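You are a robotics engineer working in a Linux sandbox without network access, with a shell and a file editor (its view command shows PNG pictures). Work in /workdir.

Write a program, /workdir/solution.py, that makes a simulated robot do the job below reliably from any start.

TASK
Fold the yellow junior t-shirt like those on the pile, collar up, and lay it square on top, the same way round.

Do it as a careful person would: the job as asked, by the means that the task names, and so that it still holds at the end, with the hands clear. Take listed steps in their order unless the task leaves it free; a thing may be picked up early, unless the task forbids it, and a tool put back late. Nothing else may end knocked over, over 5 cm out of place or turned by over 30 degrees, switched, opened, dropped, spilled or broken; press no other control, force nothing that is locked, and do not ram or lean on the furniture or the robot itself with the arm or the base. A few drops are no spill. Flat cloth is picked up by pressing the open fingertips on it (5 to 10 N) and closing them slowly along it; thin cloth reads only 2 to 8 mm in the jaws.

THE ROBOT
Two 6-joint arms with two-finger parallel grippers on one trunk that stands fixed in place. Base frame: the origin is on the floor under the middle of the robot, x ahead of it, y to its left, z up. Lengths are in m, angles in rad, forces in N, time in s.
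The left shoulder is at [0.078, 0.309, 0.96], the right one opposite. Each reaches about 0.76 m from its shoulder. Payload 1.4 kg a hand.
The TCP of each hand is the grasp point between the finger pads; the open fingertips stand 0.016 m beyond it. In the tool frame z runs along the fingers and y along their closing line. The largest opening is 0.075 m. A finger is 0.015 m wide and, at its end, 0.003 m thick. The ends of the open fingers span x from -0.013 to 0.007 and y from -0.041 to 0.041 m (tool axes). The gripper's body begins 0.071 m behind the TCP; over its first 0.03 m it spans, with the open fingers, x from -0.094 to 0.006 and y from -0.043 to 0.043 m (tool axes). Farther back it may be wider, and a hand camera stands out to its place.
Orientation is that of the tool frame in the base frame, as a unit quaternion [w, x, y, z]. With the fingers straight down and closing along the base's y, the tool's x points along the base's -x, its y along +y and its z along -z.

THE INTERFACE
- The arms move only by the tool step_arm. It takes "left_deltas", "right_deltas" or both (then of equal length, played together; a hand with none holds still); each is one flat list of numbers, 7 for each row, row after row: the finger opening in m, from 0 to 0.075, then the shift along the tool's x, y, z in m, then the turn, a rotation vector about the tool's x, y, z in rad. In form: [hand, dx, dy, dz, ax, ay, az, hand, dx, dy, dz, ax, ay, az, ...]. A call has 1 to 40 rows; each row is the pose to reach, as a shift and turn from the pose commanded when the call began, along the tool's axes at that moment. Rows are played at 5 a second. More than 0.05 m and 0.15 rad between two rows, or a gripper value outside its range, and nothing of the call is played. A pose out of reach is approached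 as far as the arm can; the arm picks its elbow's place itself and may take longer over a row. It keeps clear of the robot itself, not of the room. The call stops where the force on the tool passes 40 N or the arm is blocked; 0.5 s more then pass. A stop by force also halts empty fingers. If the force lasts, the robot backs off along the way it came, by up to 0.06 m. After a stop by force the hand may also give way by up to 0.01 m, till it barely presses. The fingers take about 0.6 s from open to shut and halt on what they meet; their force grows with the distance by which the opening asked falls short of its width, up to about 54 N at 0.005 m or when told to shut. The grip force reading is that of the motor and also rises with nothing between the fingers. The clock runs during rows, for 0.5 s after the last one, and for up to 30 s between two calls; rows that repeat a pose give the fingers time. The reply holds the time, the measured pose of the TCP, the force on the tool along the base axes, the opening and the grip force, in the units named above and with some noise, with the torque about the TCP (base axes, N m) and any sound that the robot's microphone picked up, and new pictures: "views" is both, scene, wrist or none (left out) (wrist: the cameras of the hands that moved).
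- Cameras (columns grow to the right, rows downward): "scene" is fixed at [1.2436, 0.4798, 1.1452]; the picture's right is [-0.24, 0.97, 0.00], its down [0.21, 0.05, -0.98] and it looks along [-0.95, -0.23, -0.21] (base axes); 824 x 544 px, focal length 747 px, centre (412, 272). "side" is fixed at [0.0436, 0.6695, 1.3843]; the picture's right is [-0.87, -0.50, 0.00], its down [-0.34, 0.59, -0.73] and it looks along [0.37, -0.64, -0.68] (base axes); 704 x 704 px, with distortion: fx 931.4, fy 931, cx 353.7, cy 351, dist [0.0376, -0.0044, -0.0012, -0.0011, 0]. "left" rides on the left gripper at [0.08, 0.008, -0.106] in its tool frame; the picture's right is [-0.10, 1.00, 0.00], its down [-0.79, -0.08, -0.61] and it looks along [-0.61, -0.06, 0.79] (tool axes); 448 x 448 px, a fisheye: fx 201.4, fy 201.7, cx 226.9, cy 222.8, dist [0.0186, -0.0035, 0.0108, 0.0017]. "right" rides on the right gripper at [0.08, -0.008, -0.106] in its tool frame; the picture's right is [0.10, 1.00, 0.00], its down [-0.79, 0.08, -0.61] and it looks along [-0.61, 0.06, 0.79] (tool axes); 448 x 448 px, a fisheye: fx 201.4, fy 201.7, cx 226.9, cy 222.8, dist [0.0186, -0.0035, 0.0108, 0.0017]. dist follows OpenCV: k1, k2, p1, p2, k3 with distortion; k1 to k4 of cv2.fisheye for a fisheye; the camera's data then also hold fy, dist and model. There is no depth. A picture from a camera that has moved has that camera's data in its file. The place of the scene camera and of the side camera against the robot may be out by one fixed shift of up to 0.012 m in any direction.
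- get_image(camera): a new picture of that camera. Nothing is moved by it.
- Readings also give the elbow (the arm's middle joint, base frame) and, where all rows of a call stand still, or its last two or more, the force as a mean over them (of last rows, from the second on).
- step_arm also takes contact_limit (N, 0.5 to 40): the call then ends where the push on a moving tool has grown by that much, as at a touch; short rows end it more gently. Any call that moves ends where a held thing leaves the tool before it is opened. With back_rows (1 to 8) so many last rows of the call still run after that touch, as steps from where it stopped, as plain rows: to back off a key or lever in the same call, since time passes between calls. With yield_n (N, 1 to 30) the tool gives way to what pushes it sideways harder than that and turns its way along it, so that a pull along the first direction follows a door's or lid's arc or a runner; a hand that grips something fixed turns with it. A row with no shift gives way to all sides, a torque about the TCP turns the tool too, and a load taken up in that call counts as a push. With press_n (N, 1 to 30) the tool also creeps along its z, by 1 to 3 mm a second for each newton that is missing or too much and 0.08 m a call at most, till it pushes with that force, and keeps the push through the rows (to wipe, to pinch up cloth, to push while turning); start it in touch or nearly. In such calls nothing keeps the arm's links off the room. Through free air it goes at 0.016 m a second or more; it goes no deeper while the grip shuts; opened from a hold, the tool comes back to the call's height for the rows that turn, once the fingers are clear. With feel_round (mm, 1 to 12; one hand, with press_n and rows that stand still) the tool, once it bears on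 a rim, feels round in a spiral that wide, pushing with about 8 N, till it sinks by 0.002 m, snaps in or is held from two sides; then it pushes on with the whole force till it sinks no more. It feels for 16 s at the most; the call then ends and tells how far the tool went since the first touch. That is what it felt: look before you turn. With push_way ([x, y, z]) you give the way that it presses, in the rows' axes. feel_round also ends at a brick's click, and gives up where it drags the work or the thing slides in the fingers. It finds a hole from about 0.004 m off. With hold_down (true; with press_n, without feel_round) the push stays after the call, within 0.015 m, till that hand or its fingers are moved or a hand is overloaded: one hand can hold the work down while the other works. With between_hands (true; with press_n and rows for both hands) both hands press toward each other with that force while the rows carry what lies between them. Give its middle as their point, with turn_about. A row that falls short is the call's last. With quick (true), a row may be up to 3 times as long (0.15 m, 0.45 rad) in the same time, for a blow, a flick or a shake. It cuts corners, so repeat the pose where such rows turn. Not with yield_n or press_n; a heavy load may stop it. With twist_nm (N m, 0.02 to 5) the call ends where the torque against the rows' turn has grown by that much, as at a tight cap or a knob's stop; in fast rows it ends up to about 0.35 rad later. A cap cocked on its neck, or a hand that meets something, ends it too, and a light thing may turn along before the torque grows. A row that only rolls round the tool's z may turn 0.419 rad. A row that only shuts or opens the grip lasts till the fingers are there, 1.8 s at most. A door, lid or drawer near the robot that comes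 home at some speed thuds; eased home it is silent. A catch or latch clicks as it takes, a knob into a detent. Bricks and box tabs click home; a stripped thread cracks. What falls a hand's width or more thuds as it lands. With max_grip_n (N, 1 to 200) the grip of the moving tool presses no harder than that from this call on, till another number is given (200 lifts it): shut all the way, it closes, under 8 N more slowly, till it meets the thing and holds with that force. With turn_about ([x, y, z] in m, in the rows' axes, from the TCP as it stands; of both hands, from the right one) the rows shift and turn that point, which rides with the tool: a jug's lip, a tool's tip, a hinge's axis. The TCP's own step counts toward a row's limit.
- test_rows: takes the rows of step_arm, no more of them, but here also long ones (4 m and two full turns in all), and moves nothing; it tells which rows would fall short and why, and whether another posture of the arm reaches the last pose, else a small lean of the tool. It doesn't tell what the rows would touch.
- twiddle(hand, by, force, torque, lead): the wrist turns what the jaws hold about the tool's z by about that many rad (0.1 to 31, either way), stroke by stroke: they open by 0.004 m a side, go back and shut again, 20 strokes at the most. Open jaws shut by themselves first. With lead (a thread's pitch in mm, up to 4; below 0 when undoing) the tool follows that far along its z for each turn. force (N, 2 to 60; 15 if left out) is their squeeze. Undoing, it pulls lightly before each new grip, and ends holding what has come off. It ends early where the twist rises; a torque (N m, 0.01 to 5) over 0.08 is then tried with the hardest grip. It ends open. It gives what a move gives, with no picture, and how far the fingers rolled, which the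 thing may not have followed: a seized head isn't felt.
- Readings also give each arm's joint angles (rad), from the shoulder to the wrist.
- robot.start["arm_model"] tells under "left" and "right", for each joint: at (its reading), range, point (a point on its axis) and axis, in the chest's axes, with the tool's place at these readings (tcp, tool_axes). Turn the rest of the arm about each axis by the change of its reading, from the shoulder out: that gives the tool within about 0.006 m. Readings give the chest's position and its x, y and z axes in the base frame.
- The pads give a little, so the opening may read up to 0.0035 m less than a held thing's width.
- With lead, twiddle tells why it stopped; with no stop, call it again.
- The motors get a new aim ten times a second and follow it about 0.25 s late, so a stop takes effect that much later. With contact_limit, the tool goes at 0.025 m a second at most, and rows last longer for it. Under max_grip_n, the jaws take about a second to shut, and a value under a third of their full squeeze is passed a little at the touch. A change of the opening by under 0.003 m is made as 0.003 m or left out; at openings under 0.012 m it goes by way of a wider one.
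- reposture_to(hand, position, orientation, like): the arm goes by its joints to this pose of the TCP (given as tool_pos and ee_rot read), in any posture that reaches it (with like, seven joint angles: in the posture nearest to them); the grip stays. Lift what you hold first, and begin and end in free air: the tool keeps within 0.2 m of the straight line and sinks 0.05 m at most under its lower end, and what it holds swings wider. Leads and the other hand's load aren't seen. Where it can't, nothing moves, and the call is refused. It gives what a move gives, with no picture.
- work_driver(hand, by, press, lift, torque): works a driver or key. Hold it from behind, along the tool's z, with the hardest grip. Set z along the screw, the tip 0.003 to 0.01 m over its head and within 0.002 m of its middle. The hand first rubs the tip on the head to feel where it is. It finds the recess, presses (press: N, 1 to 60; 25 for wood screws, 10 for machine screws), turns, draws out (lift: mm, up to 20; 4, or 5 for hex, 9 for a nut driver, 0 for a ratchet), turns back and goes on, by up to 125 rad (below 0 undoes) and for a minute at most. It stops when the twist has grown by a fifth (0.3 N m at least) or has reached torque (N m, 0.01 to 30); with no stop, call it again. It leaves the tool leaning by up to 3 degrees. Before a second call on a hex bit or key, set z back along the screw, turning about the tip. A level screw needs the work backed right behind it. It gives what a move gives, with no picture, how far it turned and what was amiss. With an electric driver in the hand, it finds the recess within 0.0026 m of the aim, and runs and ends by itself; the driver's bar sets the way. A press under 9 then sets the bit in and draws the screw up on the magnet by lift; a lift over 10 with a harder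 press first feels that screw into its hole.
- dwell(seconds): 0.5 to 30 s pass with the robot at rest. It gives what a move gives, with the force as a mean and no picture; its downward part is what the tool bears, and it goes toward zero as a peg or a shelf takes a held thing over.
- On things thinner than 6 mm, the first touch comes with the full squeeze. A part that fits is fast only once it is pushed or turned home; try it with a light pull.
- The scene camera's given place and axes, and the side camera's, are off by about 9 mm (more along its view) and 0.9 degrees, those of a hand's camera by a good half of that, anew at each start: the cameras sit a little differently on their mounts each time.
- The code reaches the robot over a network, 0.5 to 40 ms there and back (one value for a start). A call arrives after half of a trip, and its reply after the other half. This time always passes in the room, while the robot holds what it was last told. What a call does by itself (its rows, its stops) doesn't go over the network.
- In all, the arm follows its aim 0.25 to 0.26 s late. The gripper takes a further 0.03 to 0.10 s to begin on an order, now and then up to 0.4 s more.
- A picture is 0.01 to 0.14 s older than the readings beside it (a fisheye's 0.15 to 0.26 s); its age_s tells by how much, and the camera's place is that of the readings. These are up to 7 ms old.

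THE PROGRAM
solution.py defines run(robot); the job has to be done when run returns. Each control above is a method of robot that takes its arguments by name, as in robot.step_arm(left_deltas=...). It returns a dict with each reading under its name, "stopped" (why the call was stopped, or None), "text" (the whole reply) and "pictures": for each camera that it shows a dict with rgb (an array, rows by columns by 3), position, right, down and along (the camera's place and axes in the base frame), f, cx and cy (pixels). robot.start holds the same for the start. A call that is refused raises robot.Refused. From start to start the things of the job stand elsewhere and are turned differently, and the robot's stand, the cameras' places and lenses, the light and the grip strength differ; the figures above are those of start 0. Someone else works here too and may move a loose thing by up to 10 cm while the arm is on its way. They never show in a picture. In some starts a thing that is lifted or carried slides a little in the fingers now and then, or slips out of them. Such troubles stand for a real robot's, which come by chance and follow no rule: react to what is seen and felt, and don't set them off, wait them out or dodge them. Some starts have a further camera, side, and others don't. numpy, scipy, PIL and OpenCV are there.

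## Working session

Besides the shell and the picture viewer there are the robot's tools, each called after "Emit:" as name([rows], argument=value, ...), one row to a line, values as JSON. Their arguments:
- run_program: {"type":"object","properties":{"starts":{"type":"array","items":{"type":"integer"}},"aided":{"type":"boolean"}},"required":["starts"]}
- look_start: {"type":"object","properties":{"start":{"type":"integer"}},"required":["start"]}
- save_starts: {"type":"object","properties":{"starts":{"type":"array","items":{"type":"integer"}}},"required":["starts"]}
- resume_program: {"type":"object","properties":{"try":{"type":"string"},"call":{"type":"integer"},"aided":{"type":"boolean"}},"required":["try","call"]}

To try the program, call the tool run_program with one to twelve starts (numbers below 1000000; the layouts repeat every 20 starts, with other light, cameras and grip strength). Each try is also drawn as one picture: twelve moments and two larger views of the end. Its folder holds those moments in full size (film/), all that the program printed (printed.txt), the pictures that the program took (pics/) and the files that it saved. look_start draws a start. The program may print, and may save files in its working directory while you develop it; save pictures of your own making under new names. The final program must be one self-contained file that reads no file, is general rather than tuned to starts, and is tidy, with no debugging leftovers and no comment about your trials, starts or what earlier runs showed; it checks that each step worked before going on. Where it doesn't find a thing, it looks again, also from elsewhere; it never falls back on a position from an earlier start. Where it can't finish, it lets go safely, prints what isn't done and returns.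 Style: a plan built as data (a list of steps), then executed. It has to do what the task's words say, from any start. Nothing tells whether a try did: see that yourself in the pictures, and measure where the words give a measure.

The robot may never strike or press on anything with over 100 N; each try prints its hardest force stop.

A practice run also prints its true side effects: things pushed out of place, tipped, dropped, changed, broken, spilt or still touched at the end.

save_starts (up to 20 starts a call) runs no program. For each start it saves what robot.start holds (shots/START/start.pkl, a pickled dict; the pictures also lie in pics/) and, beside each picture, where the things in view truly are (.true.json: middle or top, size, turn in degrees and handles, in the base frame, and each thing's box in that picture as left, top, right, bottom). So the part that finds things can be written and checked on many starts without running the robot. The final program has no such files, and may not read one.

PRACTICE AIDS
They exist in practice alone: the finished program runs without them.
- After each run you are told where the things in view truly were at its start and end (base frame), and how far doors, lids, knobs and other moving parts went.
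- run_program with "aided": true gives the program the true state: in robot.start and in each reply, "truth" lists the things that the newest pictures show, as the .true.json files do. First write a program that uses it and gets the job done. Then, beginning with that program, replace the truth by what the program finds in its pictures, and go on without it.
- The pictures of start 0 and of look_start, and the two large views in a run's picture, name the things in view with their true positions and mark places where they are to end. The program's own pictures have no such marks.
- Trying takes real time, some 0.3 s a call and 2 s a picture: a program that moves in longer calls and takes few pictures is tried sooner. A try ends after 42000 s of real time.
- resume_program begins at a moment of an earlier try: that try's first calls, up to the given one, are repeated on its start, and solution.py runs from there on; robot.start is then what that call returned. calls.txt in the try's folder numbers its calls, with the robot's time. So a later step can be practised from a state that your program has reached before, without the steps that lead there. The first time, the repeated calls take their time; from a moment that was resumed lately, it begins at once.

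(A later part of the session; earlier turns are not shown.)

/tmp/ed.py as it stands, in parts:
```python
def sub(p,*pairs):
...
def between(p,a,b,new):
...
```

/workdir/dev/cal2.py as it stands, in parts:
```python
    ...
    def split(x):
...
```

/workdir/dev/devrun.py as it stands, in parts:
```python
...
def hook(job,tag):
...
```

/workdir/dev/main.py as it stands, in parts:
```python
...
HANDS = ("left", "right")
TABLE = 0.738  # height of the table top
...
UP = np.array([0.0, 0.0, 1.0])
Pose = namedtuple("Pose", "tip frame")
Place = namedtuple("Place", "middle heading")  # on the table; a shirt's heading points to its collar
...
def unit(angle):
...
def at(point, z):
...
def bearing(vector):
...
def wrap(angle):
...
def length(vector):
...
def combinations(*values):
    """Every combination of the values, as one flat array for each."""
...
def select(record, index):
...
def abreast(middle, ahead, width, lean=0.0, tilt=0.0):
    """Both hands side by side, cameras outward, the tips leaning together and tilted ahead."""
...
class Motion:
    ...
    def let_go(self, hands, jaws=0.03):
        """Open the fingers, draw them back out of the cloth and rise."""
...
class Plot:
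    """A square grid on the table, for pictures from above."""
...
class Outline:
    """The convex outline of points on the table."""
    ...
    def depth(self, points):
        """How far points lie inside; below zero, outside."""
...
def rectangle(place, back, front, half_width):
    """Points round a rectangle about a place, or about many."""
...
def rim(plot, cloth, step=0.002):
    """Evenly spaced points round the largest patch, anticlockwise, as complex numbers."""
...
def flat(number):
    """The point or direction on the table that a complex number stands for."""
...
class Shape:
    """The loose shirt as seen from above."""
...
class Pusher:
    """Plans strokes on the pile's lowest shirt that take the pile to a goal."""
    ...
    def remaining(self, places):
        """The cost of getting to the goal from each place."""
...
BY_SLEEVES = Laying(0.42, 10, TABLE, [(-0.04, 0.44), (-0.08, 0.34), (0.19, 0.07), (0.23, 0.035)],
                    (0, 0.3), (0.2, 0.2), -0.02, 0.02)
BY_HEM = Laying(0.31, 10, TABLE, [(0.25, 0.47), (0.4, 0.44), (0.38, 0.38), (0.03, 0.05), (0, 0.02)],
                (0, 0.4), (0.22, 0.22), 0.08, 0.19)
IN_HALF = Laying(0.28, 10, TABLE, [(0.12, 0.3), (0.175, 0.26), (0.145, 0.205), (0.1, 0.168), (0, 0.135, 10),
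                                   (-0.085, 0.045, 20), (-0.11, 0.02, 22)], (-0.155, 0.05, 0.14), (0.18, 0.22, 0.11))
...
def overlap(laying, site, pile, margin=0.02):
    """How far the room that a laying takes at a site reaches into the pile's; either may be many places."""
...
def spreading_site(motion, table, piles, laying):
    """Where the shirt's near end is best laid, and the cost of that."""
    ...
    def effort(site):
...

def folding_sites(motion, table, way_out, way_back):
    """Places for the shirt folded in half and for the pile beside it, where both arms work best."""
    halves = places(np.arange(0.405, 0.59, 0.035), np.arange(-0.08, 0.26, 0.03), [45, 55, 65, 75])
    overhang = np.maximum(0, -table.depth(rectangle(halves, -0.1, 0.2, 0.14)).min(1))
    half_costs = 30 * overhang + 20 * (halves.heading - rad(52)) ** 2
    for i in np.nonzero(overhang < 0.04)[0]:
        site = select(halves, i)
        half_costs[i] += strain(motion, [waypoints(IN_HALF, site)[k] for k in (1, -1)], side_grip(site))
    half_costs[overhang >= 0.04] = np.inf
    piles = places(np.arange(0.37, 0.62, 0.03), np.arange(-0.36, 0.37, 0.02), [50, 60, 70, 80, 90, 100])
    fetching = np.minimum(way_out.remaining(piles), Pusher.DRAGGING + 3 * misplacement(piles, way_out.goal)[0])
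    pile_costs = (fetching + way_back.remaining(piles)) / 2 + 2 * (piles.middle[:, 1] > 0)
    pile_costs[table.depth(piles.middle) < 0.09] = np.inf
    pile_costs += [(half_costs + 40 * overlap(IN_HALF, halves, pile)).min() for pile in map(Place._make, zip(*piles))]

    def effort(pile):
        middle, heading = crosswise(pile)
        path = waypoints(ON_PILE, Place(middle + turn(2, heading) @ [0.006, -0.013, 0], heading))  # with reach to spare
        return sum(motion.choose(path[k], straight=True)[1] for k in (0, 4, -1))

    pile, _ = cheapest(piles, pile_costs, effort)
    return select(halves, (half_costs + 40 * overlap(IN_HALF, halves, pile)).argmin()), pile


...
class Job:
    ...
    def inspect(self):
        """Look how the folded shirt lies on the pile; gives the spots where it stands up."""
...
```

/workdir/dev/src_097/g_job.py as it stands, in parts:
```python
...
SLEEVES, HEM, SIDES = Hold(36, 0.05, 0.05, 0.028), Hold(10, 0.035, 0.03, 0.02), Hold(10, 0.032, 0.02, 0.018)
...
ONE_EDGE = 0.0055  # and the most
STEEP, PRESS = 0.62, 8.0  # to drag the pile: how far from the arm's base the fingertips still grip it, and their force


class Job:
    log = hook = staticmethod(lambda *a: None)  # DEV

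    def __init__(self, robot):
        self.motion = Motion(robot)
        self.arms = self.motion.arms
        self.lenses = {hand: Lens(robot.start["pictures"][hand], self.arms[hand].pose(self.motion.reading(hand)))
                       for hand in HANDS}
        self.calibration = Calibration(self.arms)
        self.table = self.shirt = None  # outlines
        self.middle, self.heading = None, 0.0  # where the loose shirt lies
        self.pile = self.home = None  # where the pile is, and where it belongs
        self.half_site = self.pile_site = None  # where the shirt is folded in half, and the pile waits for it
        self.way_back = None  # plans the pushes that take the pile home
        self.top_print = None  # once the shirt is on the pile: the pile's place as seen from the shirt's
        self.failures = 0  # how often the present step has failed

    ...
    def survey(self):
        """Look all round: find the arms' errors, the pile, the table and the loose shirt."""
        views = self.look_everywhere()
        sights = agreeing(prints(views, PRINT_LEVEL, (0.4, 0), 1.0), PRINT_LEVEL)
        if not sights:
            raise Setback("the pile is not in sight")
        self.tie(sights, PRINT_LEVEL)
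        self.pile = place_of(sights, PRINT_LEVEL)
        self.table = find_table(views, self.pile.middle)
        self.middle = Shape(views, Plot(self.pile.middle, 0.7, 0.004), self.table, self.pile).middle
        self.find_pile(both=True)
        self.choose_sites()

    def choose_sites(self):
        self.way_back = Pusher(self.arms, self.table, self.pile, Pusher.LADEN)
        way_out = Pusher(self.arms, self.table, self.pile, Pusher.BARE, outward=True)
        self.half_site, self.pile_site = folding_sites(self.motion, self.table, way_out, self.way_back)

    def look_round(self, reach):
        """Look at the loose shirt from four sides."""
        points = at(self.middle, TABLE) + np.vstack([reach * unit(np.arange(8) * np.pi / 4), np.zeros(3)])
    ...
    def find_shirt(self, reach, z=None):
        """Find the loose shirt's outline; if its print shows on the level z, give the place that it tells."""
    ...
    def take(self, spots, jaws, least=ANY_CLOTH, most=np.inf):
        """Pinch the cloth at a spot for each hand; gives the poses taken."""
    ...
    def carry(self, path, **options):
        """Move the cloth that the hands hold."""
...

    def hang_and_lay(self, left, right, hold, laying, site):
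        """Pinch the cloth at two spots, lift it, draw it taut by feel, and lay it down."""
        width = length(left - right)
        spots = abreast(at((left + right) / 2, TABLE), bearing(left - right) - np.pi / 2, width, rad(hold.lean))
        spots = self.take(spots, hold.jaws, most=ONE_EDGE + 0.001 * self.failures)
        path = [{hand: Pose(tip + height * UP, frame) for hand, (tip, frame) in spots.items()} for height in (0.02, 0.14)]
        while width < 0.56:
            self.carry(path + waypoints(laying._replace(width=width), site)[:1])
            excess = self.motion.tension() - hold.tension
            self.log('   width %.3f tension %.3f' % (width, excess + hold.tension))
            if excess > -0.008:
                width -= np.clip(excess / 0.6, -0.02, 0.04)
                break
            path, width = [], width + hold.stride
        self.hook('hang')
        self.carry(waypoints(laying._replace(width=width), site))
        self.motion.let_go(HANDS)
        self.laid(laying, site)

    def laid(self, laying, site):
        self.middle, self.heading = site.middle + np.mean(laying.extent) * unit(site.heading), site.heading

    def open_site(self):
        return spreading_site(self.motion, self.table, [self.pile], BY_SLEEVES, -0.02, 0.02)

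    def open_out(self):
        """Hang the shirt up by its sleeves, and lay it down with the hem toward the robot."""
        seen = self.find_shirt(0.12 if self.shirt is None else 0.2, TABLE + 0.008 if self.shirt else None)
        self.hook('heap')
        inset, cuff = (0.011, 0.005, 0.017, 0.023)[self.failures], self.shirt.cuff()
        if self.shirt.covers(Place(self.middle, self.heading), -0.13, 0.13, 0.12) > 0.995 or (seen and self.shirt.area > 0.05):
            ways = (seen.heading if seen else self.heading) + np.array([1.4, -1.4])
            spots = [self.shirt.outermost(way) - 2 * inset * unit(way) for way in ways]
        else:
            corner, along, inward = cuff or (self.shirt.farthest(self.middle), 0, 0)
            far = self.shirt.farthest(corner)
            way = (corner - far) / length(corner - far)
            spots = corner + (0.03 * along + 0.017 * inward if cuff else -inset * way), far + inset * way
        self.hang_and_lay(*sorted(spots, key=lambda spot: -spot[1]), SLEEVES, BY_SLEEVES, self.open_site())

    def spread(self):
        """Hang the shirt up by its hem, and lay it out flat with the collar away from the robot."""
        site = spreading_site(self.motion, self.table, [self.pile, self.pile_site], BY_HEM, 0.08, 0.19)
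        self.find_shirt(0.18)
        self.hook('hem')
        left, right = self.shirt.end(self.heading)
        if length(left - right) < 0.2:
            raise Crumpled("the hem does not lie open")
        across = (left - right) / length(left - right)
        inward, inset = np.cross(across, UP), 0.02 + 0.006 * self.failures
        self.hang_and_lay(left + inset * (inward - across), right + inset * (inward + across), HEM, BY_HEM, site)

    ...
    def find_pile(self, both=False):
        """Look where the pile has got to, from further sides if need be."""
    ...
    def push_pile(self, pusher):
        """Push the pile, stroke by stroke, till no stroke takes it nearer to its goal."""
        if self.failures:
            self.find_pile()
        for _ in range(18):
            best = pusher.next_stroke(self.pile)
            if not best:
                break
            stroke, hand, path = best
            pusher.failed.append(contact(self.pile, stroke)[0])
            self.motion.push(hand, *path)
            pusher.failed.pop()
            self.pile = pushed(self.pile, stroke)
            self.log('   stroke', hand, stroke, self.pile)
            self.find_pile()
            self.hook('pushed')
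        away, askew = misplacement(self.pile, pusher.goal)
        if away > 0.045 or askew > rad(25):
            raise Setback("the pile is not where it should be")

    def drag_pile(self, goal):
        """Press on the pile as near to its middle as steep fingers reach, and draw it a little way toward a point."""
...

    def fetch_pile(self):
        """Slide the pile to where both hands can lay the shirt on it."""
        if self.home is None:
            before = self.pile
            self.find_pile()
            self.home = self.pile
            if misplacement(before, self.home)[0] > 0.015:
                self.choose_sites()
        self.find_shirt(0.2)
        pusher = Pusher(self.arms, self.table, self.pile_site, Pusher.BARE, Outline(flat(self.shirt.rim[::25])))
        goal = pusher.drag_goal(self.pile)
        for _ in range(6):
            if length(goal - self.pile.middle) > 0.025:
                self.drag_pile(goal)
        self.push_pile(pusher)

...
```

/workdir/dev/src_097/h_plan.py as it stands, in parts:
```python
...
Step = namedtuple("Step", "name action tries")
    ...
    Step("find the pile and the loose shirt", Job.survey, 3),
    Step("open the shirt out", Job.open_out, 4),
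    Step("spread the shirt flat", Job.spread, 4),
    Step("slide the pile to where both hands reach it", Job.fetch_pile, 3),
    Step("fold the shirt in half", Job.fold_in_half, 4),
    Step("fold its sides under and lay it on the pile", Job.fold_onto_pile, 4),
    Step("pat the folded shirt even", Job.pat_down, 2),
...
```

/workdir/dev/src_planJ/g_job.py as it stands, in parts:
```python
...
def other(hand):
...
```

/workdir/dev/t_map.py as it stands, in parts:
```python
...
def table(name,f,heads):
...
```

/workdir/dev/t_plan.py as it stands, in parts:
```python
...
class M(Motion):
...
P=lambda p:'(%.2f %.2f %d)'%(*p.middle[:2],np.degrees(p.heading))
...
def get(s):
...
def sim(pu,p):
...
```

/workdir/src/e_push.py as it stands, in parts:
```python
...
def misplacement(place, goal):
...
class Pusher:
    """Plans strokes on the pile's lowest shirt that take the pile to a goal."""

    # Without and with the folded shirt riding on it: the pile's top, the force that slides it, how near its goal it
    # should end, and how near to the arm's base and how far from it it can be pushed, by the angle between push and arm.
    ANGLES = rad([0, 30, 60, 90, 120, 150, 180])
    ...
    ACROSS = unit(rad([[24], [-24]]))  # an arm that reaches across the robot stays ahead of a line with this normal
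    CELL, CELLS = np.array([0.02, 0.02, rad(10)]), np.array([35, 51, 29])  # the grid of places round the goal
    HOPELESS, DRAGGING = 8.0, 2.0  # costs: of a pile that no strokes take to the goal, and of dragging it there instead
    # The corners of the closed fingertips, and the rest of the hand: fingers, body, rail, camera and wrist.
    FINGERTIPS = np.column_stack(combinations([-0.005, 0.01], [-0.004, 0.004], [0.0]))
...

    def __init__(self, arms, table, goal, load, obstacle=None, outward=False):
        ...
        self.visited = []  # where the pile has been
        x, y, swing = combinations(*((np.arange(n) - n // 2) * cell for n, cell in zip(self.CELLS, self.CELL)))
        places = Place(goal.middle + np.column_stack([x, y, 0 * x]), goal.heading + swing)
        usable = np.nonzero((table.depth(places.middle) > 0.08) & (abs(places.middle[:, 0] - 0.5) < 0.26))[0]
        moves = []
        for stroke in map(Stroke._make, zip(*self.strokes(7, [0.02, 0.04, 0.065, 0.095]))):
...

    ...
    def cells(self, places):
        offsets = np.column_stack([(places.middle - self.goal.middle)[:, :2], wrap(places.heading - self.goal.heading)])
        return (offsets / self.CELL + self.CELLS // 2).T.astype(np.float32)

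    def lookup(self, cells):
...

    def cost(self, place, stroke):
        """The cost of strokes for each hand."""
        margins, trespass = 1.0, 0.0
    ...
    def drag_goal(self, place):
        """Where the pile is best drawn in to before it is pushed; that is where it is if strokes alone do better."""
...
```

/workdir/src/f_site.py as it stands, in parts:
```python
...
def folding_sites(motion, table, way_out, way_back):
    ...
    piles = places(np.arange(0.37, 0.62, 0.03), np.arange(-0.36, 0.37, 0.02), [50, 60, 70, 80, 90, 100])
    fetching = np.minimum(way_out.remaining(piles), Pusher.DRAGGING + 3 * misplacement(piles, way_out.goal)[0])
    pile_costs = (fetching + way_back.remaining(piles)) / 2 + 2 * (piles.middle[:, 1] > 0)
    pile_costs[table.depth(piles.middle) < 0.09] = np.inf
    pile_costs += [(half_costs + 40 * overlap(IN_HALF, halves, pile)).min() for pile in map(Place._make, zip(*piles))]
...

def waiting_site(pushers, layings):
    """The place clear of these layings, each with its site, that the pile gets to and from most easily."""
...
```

```bash
cd /workdir/dev; cat > t_w2.py <<'E'
from t_plan import *
import main,inspect
src=inspect.getsource(main.folding_sites).replace("2 * (piles.middle[:, 1] > 0)","1000*(side*piles.middle[:,1]<0)").replace("way_back):","way_back,side):").replace("pile, _ =","pile, total =").replace(".argmin()), pile",".argmin()), pile,total,effort(pile),float(way_back.remaining(select(pile,None))[0])")
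exec(src)
for s in sys.argv[1:]:
    n,*d=s.split(':'); arms,T,pile,sh=get(int(n))
    if d:
        v=np.array([*eval(d[0]),0]); T.edges[:,2]-=T.edges[:,:2]@v[:2]; pile=pile._replace(middle=pile.middle+v)
    m=M(arms); pu=Pusher(arms,T,pile,Pusher.LADEN); po=Pusher(arms,T,pile,Pusher.BARE,outward=True)
    for side in(-1,1):
        A,B,t,e,b=folding_sites(m,T,po,pu,side); o=f'{s} {P(pile)} side {side} A {P(A)} B {P(B)} total {t:.1f} lay {e:.1f} back {b:.1f} ov {overlap(IN_HALF,A,B):.3f}'
        if side<0: o+=' cramp home %.1f B %.1f'%tuple(spreading_site(m,T,[p],BY_SLEEVES)[1]+spreading_site(m,T,[p,B],BY_HEM)[1] for p in(pile,B))
        print(o,flush=True)
E
(python3 t_w2.py 0 0:.02,-.06 0:.04,-.12 0:.06,-.18 0:-.05,-.03 > /tmp/a.txt &  python3 t_w2.py 6:-.03,.08 6:-.06,.18 4:0,.1 4 6 > /tmp/b.txt; wait); cat /tmp/a.txt /tmp/b.txt
```

```text
0 (0.54 0.17 55) side -1 A (0.48 0.10 55) B (0.61 -0.02 80) total 8.4 lay 0.1 back 3.6 ov 0.117 cramp home 18.5 B 9.0
0 (0.54 0.17 55) side 1 A (0.55 0.01 45) B (0.40 0.32 90) total 3.3 lay 0.9 back 1.2 ov 0.002
0:.02,-.06 (0.56 0.11 55) side -1 A (0.48 0.10 55) B (0.58 -0.02 70) total 6.3 lay 0.0 back 1.8 ov 0.112 cramp home 16.3 B 10.3
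0:.02,-.06 (0.56 0.11 55) side 1 A (0.55 -0.02 45) B (0.40 0.30 100) total 2.5 lay 0.4 back 1.0 ov 0.000
0:.04,-.12 (0.58 0.05 55) side -1 A (0.41 0.16 65) B (0.61 -0.10 80) total 5.6 lay 0.2 back 2.4 ov 0.043 cramp home 10.7 B 2.7
0:.04,-.12 (0.58 0.05 55) side 1 A (0.55 -0.02 55) B (0.40 0.28 100) total 1.9 lay 0.2 back 1.1 ov 0.000
0:.06,-.18 (0.60 -0.01 55) side -1 A (0.41 0.16 65) B (0.58 -0.12 100) total 4.2 lay 0.1 back 1.1 ov 0.035 cramp home 6.3 B 1.5
0:.06,-.18 (0.60 -0.01 55) side 1 A (0.55 -0.02 55) B (0.40 0.28 100) total 1.7 lay 0.2 back 1.2 ov 0.000
0:-.05,-.03 (0.49 0.14 55) side -1 A (0.41 0.16 55) B (0.61 -0.12 90) total 5.5 lay 0.2 back 2.7 ov 0.031 cramp home 13.4 B 1.7
0:-.05,-.03 (0.49 0.14 55) side 1 A (0.55 -0.02 55) B (0.40 0.28 100) total 1.6 lay 0.2 back 1.1 ov 0.000
6:-.03,.08 (0.66 0.09 31) side -1 A (0.41 0.16 65) B (0.61 -0.12 80) total 5.0 lay 0.3 back 1.3 ov 0.031 cramp home 8.1 B 1.9
6:-.03,.08 (0.66 0.09 31) side 1 A (0.55 -0.02 55) B (0.40 0.28 100) total 2.3 lay 0.2 back 1.2 ov 0.000
6:-.06,.18 (0.63 0.19 31) side -1 A (0.48 0.10 55) B (0.58 -0.02 70) total 7.0 lay 0.0 back 1.5 ov 0.112 cramp home 18.4 B 10.9
6:-.06,.18 (0.63 0.19 31) side 1 A (0.55 -0.02 45) B (0.40 0.30 100) total 3.3 lay 0.4 back 1.2 ov 0.000
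4:0,.1 (0.69 0.01 50) side -1 A (0.41 0.16 55) B (0.61 -0.02 59) total 5.6 lay 0.4 back 0.6 ov 0.046 cramp home 5.9 B 8.8
4:0,.1 (0.69 0.01 50) side 1 A (0.55 -0.02 45) B (0.40 0.30 100) total 3.3 lay 0.4 back 1.4 ov 0.000
4 (0.69 -0.09 50) side -1 A (0.44 0.13 65) B (0.61 -0.18 100) total 3.8 lay 0.6 back 0.9 ov 0.005 cramp home 1.1 B 0.8
4 (0.69 -0.09 50) side 1 A (0.55 -0.05 55) B (0.40 0.26 90) total 2.6 lay 0.1 back 1.5 ov 0.000
6 (0.69 0.01 31) side -1 A (0.41 0.16 65) B (0.58 -0.16 100) total 4.0 lay 0.2 back 1.3 ov 0.000 cramp home 3.2 B 1.0
6 (0.69 0.01 31) side 1 A (0.55 -0.05 55) B (0.43 0.26 90) total 2.6 lay 0.2 back 1.2 ov 0.001
```

```bash
cd /workdir/dev; cat > /tmp/e1.py <<'E'
from ed import *
sub('e_push.py',
"""np.array([35, 51, 29])  # the grid of places round the goal
""","""np.array([27, 75, 29])  # the grid of places: x, y, turn from the goal
    CORNER = np.array([0.24, -0.74, rad(-140)])
""",
"""        x, y, swing = combinations(*((np.arange(n) - n // 2) * cell for n, cell in zip(self.CELLS, self.CELL)))
        places = Place(goal.middle + np.column_stack([x, y, 0 * x]), goal.heading + swing)
        usable = np.nonzero((table.depth(places.middle) > 0.08) & (abs(places.middle[:, 0] - 0.5) < 0.26))[0]
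""","""        self.corner = goal.middle - self.CELL * np.round((goal.middle - self.CORNER) / self.CELL)  # one cell is the goal
        grid = self.corner + self.CELL * np.column_stack(combinations(*map(range, self.CELLS)))
        places = Place(grid * [1, 1, 0], goal.heading + grid[:, 2])
        usable = np.nonzero(table.depth(places.middle) > 0.08)[0]
""",
"""        offsets = np.column_stack([(places.middle - self.goal.middle)[:, :2], wrap(places.heading - self.goal.heading)])
        return (offsets / self.CELL + self.CELLS // 2).T.astype(np.float32)
""","""        grid = np.column_stack([places.middle[:, :2], wrap(places.heading - self.goal.heading)])
        return ((grid - self.corner) / self.CELL).T.astype(np.float32)
""",
"""    def cost(self, place, stroke):
""","""    def or_dragged(self, places):
        \"\"\"The same, or that of dragging the pile where that is less.\"\"\"
        return np.minimum(self.remaining(places), self.DRAGGING + 3 * misplacement(places, self.goal)[0])

    def cost(self, place, stroke):
""")
sub('f_site.py',
"""    fetching = np.minimum(way_out.remaining(piles), Pusher.DRAGGING + 3 * misplacement(piles, way_out.goal)[0])
    pile_costs = (fetching + way_back.remaining(piles)) / 2 + 2 * (piles.middle[:, 1] > 0)
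""","""    pile_costs = (way_out.or_dragged(piles) + way_back.remaining(piles)) / 2 + 3 * (piles.middle[:, 1] > 0)
""")
between('f_site.py',"def waiting_site(",None,'''def waiting_site(motion, table, way_out, half_site, pile_site):
    """Where the pile has to wait while the shirt is spread; None if it leaves room enough where it is."""
    def cramped(pile):
        return spreading_site(motion, table, [pile], BY_SLEEVES)[1] + spreading_site(motion, table, [pile, pile_site], BY_HEM)[1] > 5

    if not cramped(way_out.goal):
        return None
    if not cramped(pile_site):
        return pile_site
    piles = places(np.arange(0.36, 0.7, 0.02), np.arange(-0.66, 0.67, 0.02), np.arange(-30, 181, 15))
    costs = way_out.or_dragged(piles) + Pusher(motion.arms, table, pile_site, Pusher.BARE).remaining(piles)
    costs += 40 * overlap(IN_HALF, half_site, piles)
    for laying in (BY_SLEEVES, BY_HEM):
        costs += 40 * overlap(laying, spreading_site(motion, table, [], laying)[0], piles, 0.05)
    return select(piles, costs.argmin())
''')
sub('g_job.py',
"""STEEP, PRESS = 0.62, 8.0  # to drag the pile: how far from the arm's base the fingertips still grip it, and their force
""","""STEEP, REACH = 0.62, 0.68  # how far from an arm's base its fingers still point steeply down, and still pinch cloth
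PRESS = 8.0  # the fingertips' force when they drag the pile
HEAP = 0.05  # a shirt that covers less area than this lies in a heap
""",
"""        self.half_site = self.pile_site = None  # where the shirt is folded in half, and the pile waits for it
""","""        self.half_site = self.pile_site = None  # where the shirt is folded in half, and where it is laid on the pile
        self.waiting_site = None  # where the pile stands till then, if it is in the way
""",
"""        self.middle = Shape(views, Plot(self.pile.middle, 0.7, 0.004), self.table, self.pile).middle
""","""        self.shirt = Shape(views, Plot(self.pile.middle, 0.7, 0.004), self.table, self.pile)
        self.middle = self.shirt.middle
""",
"""        self.half_site, self.pile_site = folding_sites(self.motion, self.table, way_out, self.way_back)
""","""        self.half_site, self.pile_site = folding_sites(self.motion, self.table, way_out, self.way_back)
        self.waiting_site = waiting_site(self.motion, self.table, way_out, self.half_site, self.pile_site)
        self.log('   sites', self.half_site, self.pile_site, self.waiting_site)
""",
"""    def hang_and_lay(self, left, right, hold, laying, site):
        \"\"\"Pinch the cloth at two spots, lift it, draw it taut by feel, and lay it down.\"\"\"
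        width = length(left - right)
        spots = abreast(at((left + right) / 2, TABLE), bearing(left - right) - np.pi / 2, width, rad(hold.lean))
        spots = self.take(spots, hold.jaws, most=ONE_EDGE + 0.001 * self.failures)
""","""    def drawn_near(self, left, right):
        \"\"\"Two spots on the cloth; one that its own hand cannot reach, the other hand first draws nearer and outward.\"\"\"
        spots = dict(zip(HANDS, (left, right)))
        for hand, (tip, frame) in grips(left, right, SLEEVES).items():
            base, helper = at(self.arms[hand].base, 0), other(hand)
            if length(spots[hand] - base) > REACH:
                outward = unit(bearing(spots[hand] - spots[helper]))
                spots[hand] = base + STEEP * unit(bearing(spots[hand] + 0.12 * outward - base))
                frame = self.take({helper: Pose(tip, frame)}, SLEEVES.jaws)[helper].frame
                self.carry([{helper: Pose(point, frame)} for point in (tip + 0.025 * UP, at(spots[hand], TABLE + 0.015))])
                self.motion.let_go([helper])
                self.hook('drawn')
        return spots.values()

    def hang_and_lay(self, left, right, hold, laying, site):
        \"\"\"Pinch the cloth at two spots, lift it, draw it taut by feel, and lay it down.\"\"\"
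        width = length(left - right)
        spots = self.take(grips(left, right, hold), hold.jaws, most=ONE_EDGE + 0.001 * self.failures)
""",
"site.middle + np.mean(laying.extent) * unit(site.heading), site.heading","site.middle + np.mean(laying.distances) * unit(site.heading), site.heading",
"[self.pile], BY_SLEEVES, -0.02, 0.02)","[self.pile], BY_SLEEVES)[0]",
"""        seen = self.find_shirt(0.12 if self.shirt is None else 0.2, TABLE + 0.008 if self.shirt else None)
""","""        seen = self.find_shirt(0.12) if self.shirt.area < HEAP else self.find_shirt(0.2, TABLE + 0.008)
""",
"self.shirt.area > 0.05)","self.shirt.area > HEAP)",
"""        self.hang_and_lay(*sorted(spots, key=lambda spot: -spot[1]), SLEEVES, BY_SLEEVES, self.open_site())
""","""        self.hang_and_lay(*self.drawn_near(*sorted(spots, key=lambda spot: -spot[1])), SLEEVES, BY_SLEEVES, self.open_site())
""",
"""        site = spreading_site(self.motion, self.table, [self.pile, self.pile_site], BY_HEM, 0.08, 0.19)
""","""        site, _ = spreading_site(self.motion, self.table, [self.pile, self.waiting_site or self.pile_site], BY_HEM)
""",
"""        if self.failures:
            self.find_pile()
        for _ in range(18):""","""        for _ in range(20):""",
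"""

class Job:
""",'''

def grips(left, right, hold):
    """The hands' poses to pinch the cloth at two spots."""
    return abreast(at((left + right) / 2, TABLE), bearing(left - right) - np.pi / 2, length(left - right), rad(hold.lean))


class Job:
''')
between('g_job.py',"    def fetch_pile(self):",None,'''    def slide_pile(self, waiting):
        """Take the pile to where it waits, or to where the shirt is laid on it, unless it is there."""
        self.find_pile()
        if self.home is None:
            self.home = self.pile
            if misplacement(self.way_back.goal, self.home)[0] > 0.015:
                self.choose_sites()
        site = waiting and self.waiting_site or self.pile_site
        away, askew = misplacement(self.pile, site)
        if away > 0.03 or askew > rad(15):
            self.find_shirt(0.2)
            pusher = Pusher(self.arms, self.table, site, Pusher.BARE, Outline(flat(self.shirt.rim[::25])))
            goal = pusher.drag_goal(self.pile)
            for _ in range(6):
                if length(goal - self.pile.middle) > 0.025:
                    self.drag_pile(goal)
            self.push_pile(pusher)

    def room_to_spread(self):
        if self.waiting_site:
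            self.slide_pile(waiting=True)

    def room_to_fold(self):
        self.slide_pile(waiting=True)

    def fetch_pile(self):
        self.slide_pile(waiting=False)

    def return_pile(self):
        if self.home:
            if self.failures:
                self.find_pile()
            self.push_pile(self.way_back)
''')
sub('h_plan.py',
"""    Step("open the shirt out",""","""    Step("make room to spread the shirt", Job.room_to_spread, 3),
    Step("open the shirt out",""",
"""    Step("slide the pile to where both hands reach it", Job.fetch_pile, 3),
    Step("fold the shirt in half", Job.fold_in_half, 4),
""","""    Step("make room to fold it", Job.room_to_fold, 3),
    Step("fold the shirt in half", Job.fold_in_half, 4),
    Step("have the pile where both hands reach it", Job.fetch_pile, 3),
""")
E
python3 /tmp/e1.py; python3 build.py; cat > t_w.py <<'E'
from t_plan import *
def plan(arms,T,pile,sh,tag):
    m=M(arms); t=time.time()
    pu=Pusher(arms,T,pile,Pusher.LADEN); po=Pusher(arms,T,pile,Pusher.BARE,outward=True); A,B=folding_sites(m,T,po,pu); W=waiting_site(m,T,po,A,B)
    S1,c1=spreading_site(m,T,[W or pile],BY_SLEEVES); S2,c2=spreading_site(m,T,[W or pile,W or B],BY_HEM)
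    print(f'{tag} pile {P(pile)} W {W and P(W)} S1 {P(S1)} {c1:.1f} S2 {P(S2)} {c2:.1f} A {P(A)} ov {overlap(IN_HALF,A,B):.3f} B {P(B)} {time.time()-t:.0f}s',flush=True)
    p=pile
    for goal,ob in ([(W,Outline(np.array(sh['corners'])))] if W else [])+[(B,Outline(rectangle(A,-.12,.08,.19)) if W else Outline(rectangle(S2,0,.4,.18)))]:
        b=Pusher(arms,T,goal,Pusher.BARE,ob); g=b.drag_goal(p); d=g-p.middle; o,p=sim(b,p._replace(middle=g)); print('    drag',d[:2],o)
    print('    back',sim(pu,p)[0],flush=True)
if __name__=='__main__':
  for s in sys.argv[1:]:
    n,*d=s.split(':'); arms,T,pile,sh=get(int(n))
    if d:
        v=np.array([*eval(d[0]),0]); T.edges[:,2]-=T.edges[:,:2]@v[:2]; pile=pile._replace(middle=pile.middle+v); sh['corners']=np.array(sh['corners'])+v
    plan(arms,T,pile,sh,s)
E
(python3 t_w.py 0 0:.04,-.12 0:.06,-.18 6:-.03,.08 4:0,.1 > /tmp/a.txt 2>&1 &  python3 t_w.py 4 6 18 14 3 13 > /tmp/b.txt 2>&1; wait); cat /tmp/a.txt /tmp/b.txt
```

```text
0 pile (0.54 0.17 55) W (0.38 0.66 14) S1 (0.34 0.32 0) 0.8 S2 (0.31 0.32 -14) 1.5 A (0.55 0.01 45) ov 0.002 B (0.40 0.32 90) 25s
    drag [0. 0.] l0:51/7 r1:84/13 l1:84/7 l1:95/13 l1:95/13 l1:73/13 l1:95/7 left 0.008 1
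    drag [0. 0.] l3:62/7 l3:95/7 l3:95/7 l1:51/7 l2:95/13 l2:39/7 left 0.001 1
    back l2:39/13 l0:51/14 l3:84/13 l3:95/13 l3:18/35 left 0.005 0
0:.04,-.12 pile (0.58 0.05 55) W (0.36 0.62 14) S1 (0.34 0.28 0) 0.5 S2 (0.28 0.20 0) 0.6 A (0.55 -0.02 55) ov 0.000 B (0.40 0.28 100) 22s
    drag [0. 0.] l3:51/34 r1:95/13 r1:95/13 l1:95/14 l1:95/13 l1:95/13 l1:95/13 l1:73/7 l1:62/7 left 0.001 0
    drag [0. 0.] l3:84/7 l3:95/7 l3:95/7 l2:95/13 left 0.012 4
    back l2:84/13 l2:84/14 l2:62/14 l3:84/34 left 0.003 1
0:.06,-.18 pile (0.60 -0.01 55) W (0.58 -0.12 100) S1 (0.34 0.28 0) 0.5 S2 (0.28 0.32 -14) 1.0 A (0.41 0.16 65) ov 0.035 B (0.58 -0.12 100) 14s
    drag [0. 0.] l2:95/28 left 0.020 3
    drag [0. 0.]  left 0.020 3
    back r0:84/13 r3:28/35 left 0.022 2
6:-.03,.08 pile (0.66 0.09 31) W (0.61 -0.12 80) S1 (0.34 0.24 0) 0.4 S2 (0.28 0.32 -14) 1.6 A (0.41 0.16 65) ov 0.031 B (0.61 -0.12 80) 15s
    drag [-0.1 -0.1] l3:73/35 l2:73/14 left 0.011 3
    drag [0. 0.]  left 0.011 3
    back r0:73/14 r0:62/14 r0:95/27 left 0.007 1
4:0,.1 pile (0.69 0.01 50) W (0.66 -0.12 105) S1 (0.37 0.24 0) 0.4 S2 (0.28 0.32 -14) 0.9 A (0.41 0.16 55) ov 0.046 B (0.61 -0.02 59) 18s
    drag [-0.08 -0.04] r3:62/8 l2:62/14 left 0.004 2
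    drag [0. 0.] r0:39/14 r0:62/13 left 0.046 12
    back r0:39/27 left 0.014 2
4 pile (0.69 -0.09 50) W None S1 (0.34 0.20 -14) 0.2 S2 (0.28 0.32 -14) 0.9 A (0.44 0.13 65) ov 0.005 B (0.61 -0.18 100) 12s
    drag [-0.1  -0.02] l3:39/27 l2:51/7 left 0.006 0
    back r0:95/14 r3:73/35 r0:18/34 left 0.005 0
6 pile (0.69 0.01 31) W None S1 (0.34 0.32 0) 0.9 S2 (0.28 0.32 -14) 2.4 A (0.41 0.16 65) ov 0.000 B (0.58 -0.16 100) 14s
    drag [-0.14 -0.08] l3:62/34 l2:51/14 left 0.007 6
    back r0:73/14 r3:39/34 r0:84/27 r0:39/28 left 0.006 1
18 pile (0.64 -0.13 71) W None S1 (0.34 0.24 0) 0.4 S2 (0.28 0.24 0) 1.6 A (0.44 0.13 65) ov 0.005 B (0.61 -0.18 100) 15s
    drag [0. 0.] l2:51/13 left 0.020 3
    back r0:51/13 left 0.000 0
14 pile (0.29 -0.42 13) W None S1 (0.34 0.16 -14) 0.1 S2 (0.28 0.12 0) 0.4 A (0.51 0.04 55) ov 0.000 B (0.40 -0.28 80) 15s
    drag [0. 0.] r3:62/8 r3:84/13 r3:39/13 r1:95/7 r1:95/7 r1:73/7 r1:62/7 r3:62/7 r1:39/7 r0:39/8 left 0.002 1
    back r2:84/13 r2:95/13 left 0.014 1
3 pile (0.51 -0.53 -12) W None S1 (0.37 0.04 0) 0.2 S2 (0.28 0.12 0) 0.5 A (0.51 0.01 55) ov 0.000 B (0.43 -0.30 59) 10s
    drag [0. 0.] r1:95/14 r1:84/13 r1:95/13 r2:28/7 left 0.007 0
    back r3:95/14 r3:62/13 r3:95/13 left 0.009 2
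13 pile (0.50 -0.15 -14) W None S1 (0.37 0.20 0) 0.4 S2 (0.28 0.28 -14) 1.0 A (0.48 0.07 55) ov 0.000 B (0.43 -0.26 70) 12s
    drag [0. 0.] l3:84/14 r1:62/14 l2:95/8 left 0.011 1
    back r0:95/14 l3:51/35 r1:73/13 left 0.006 1
```

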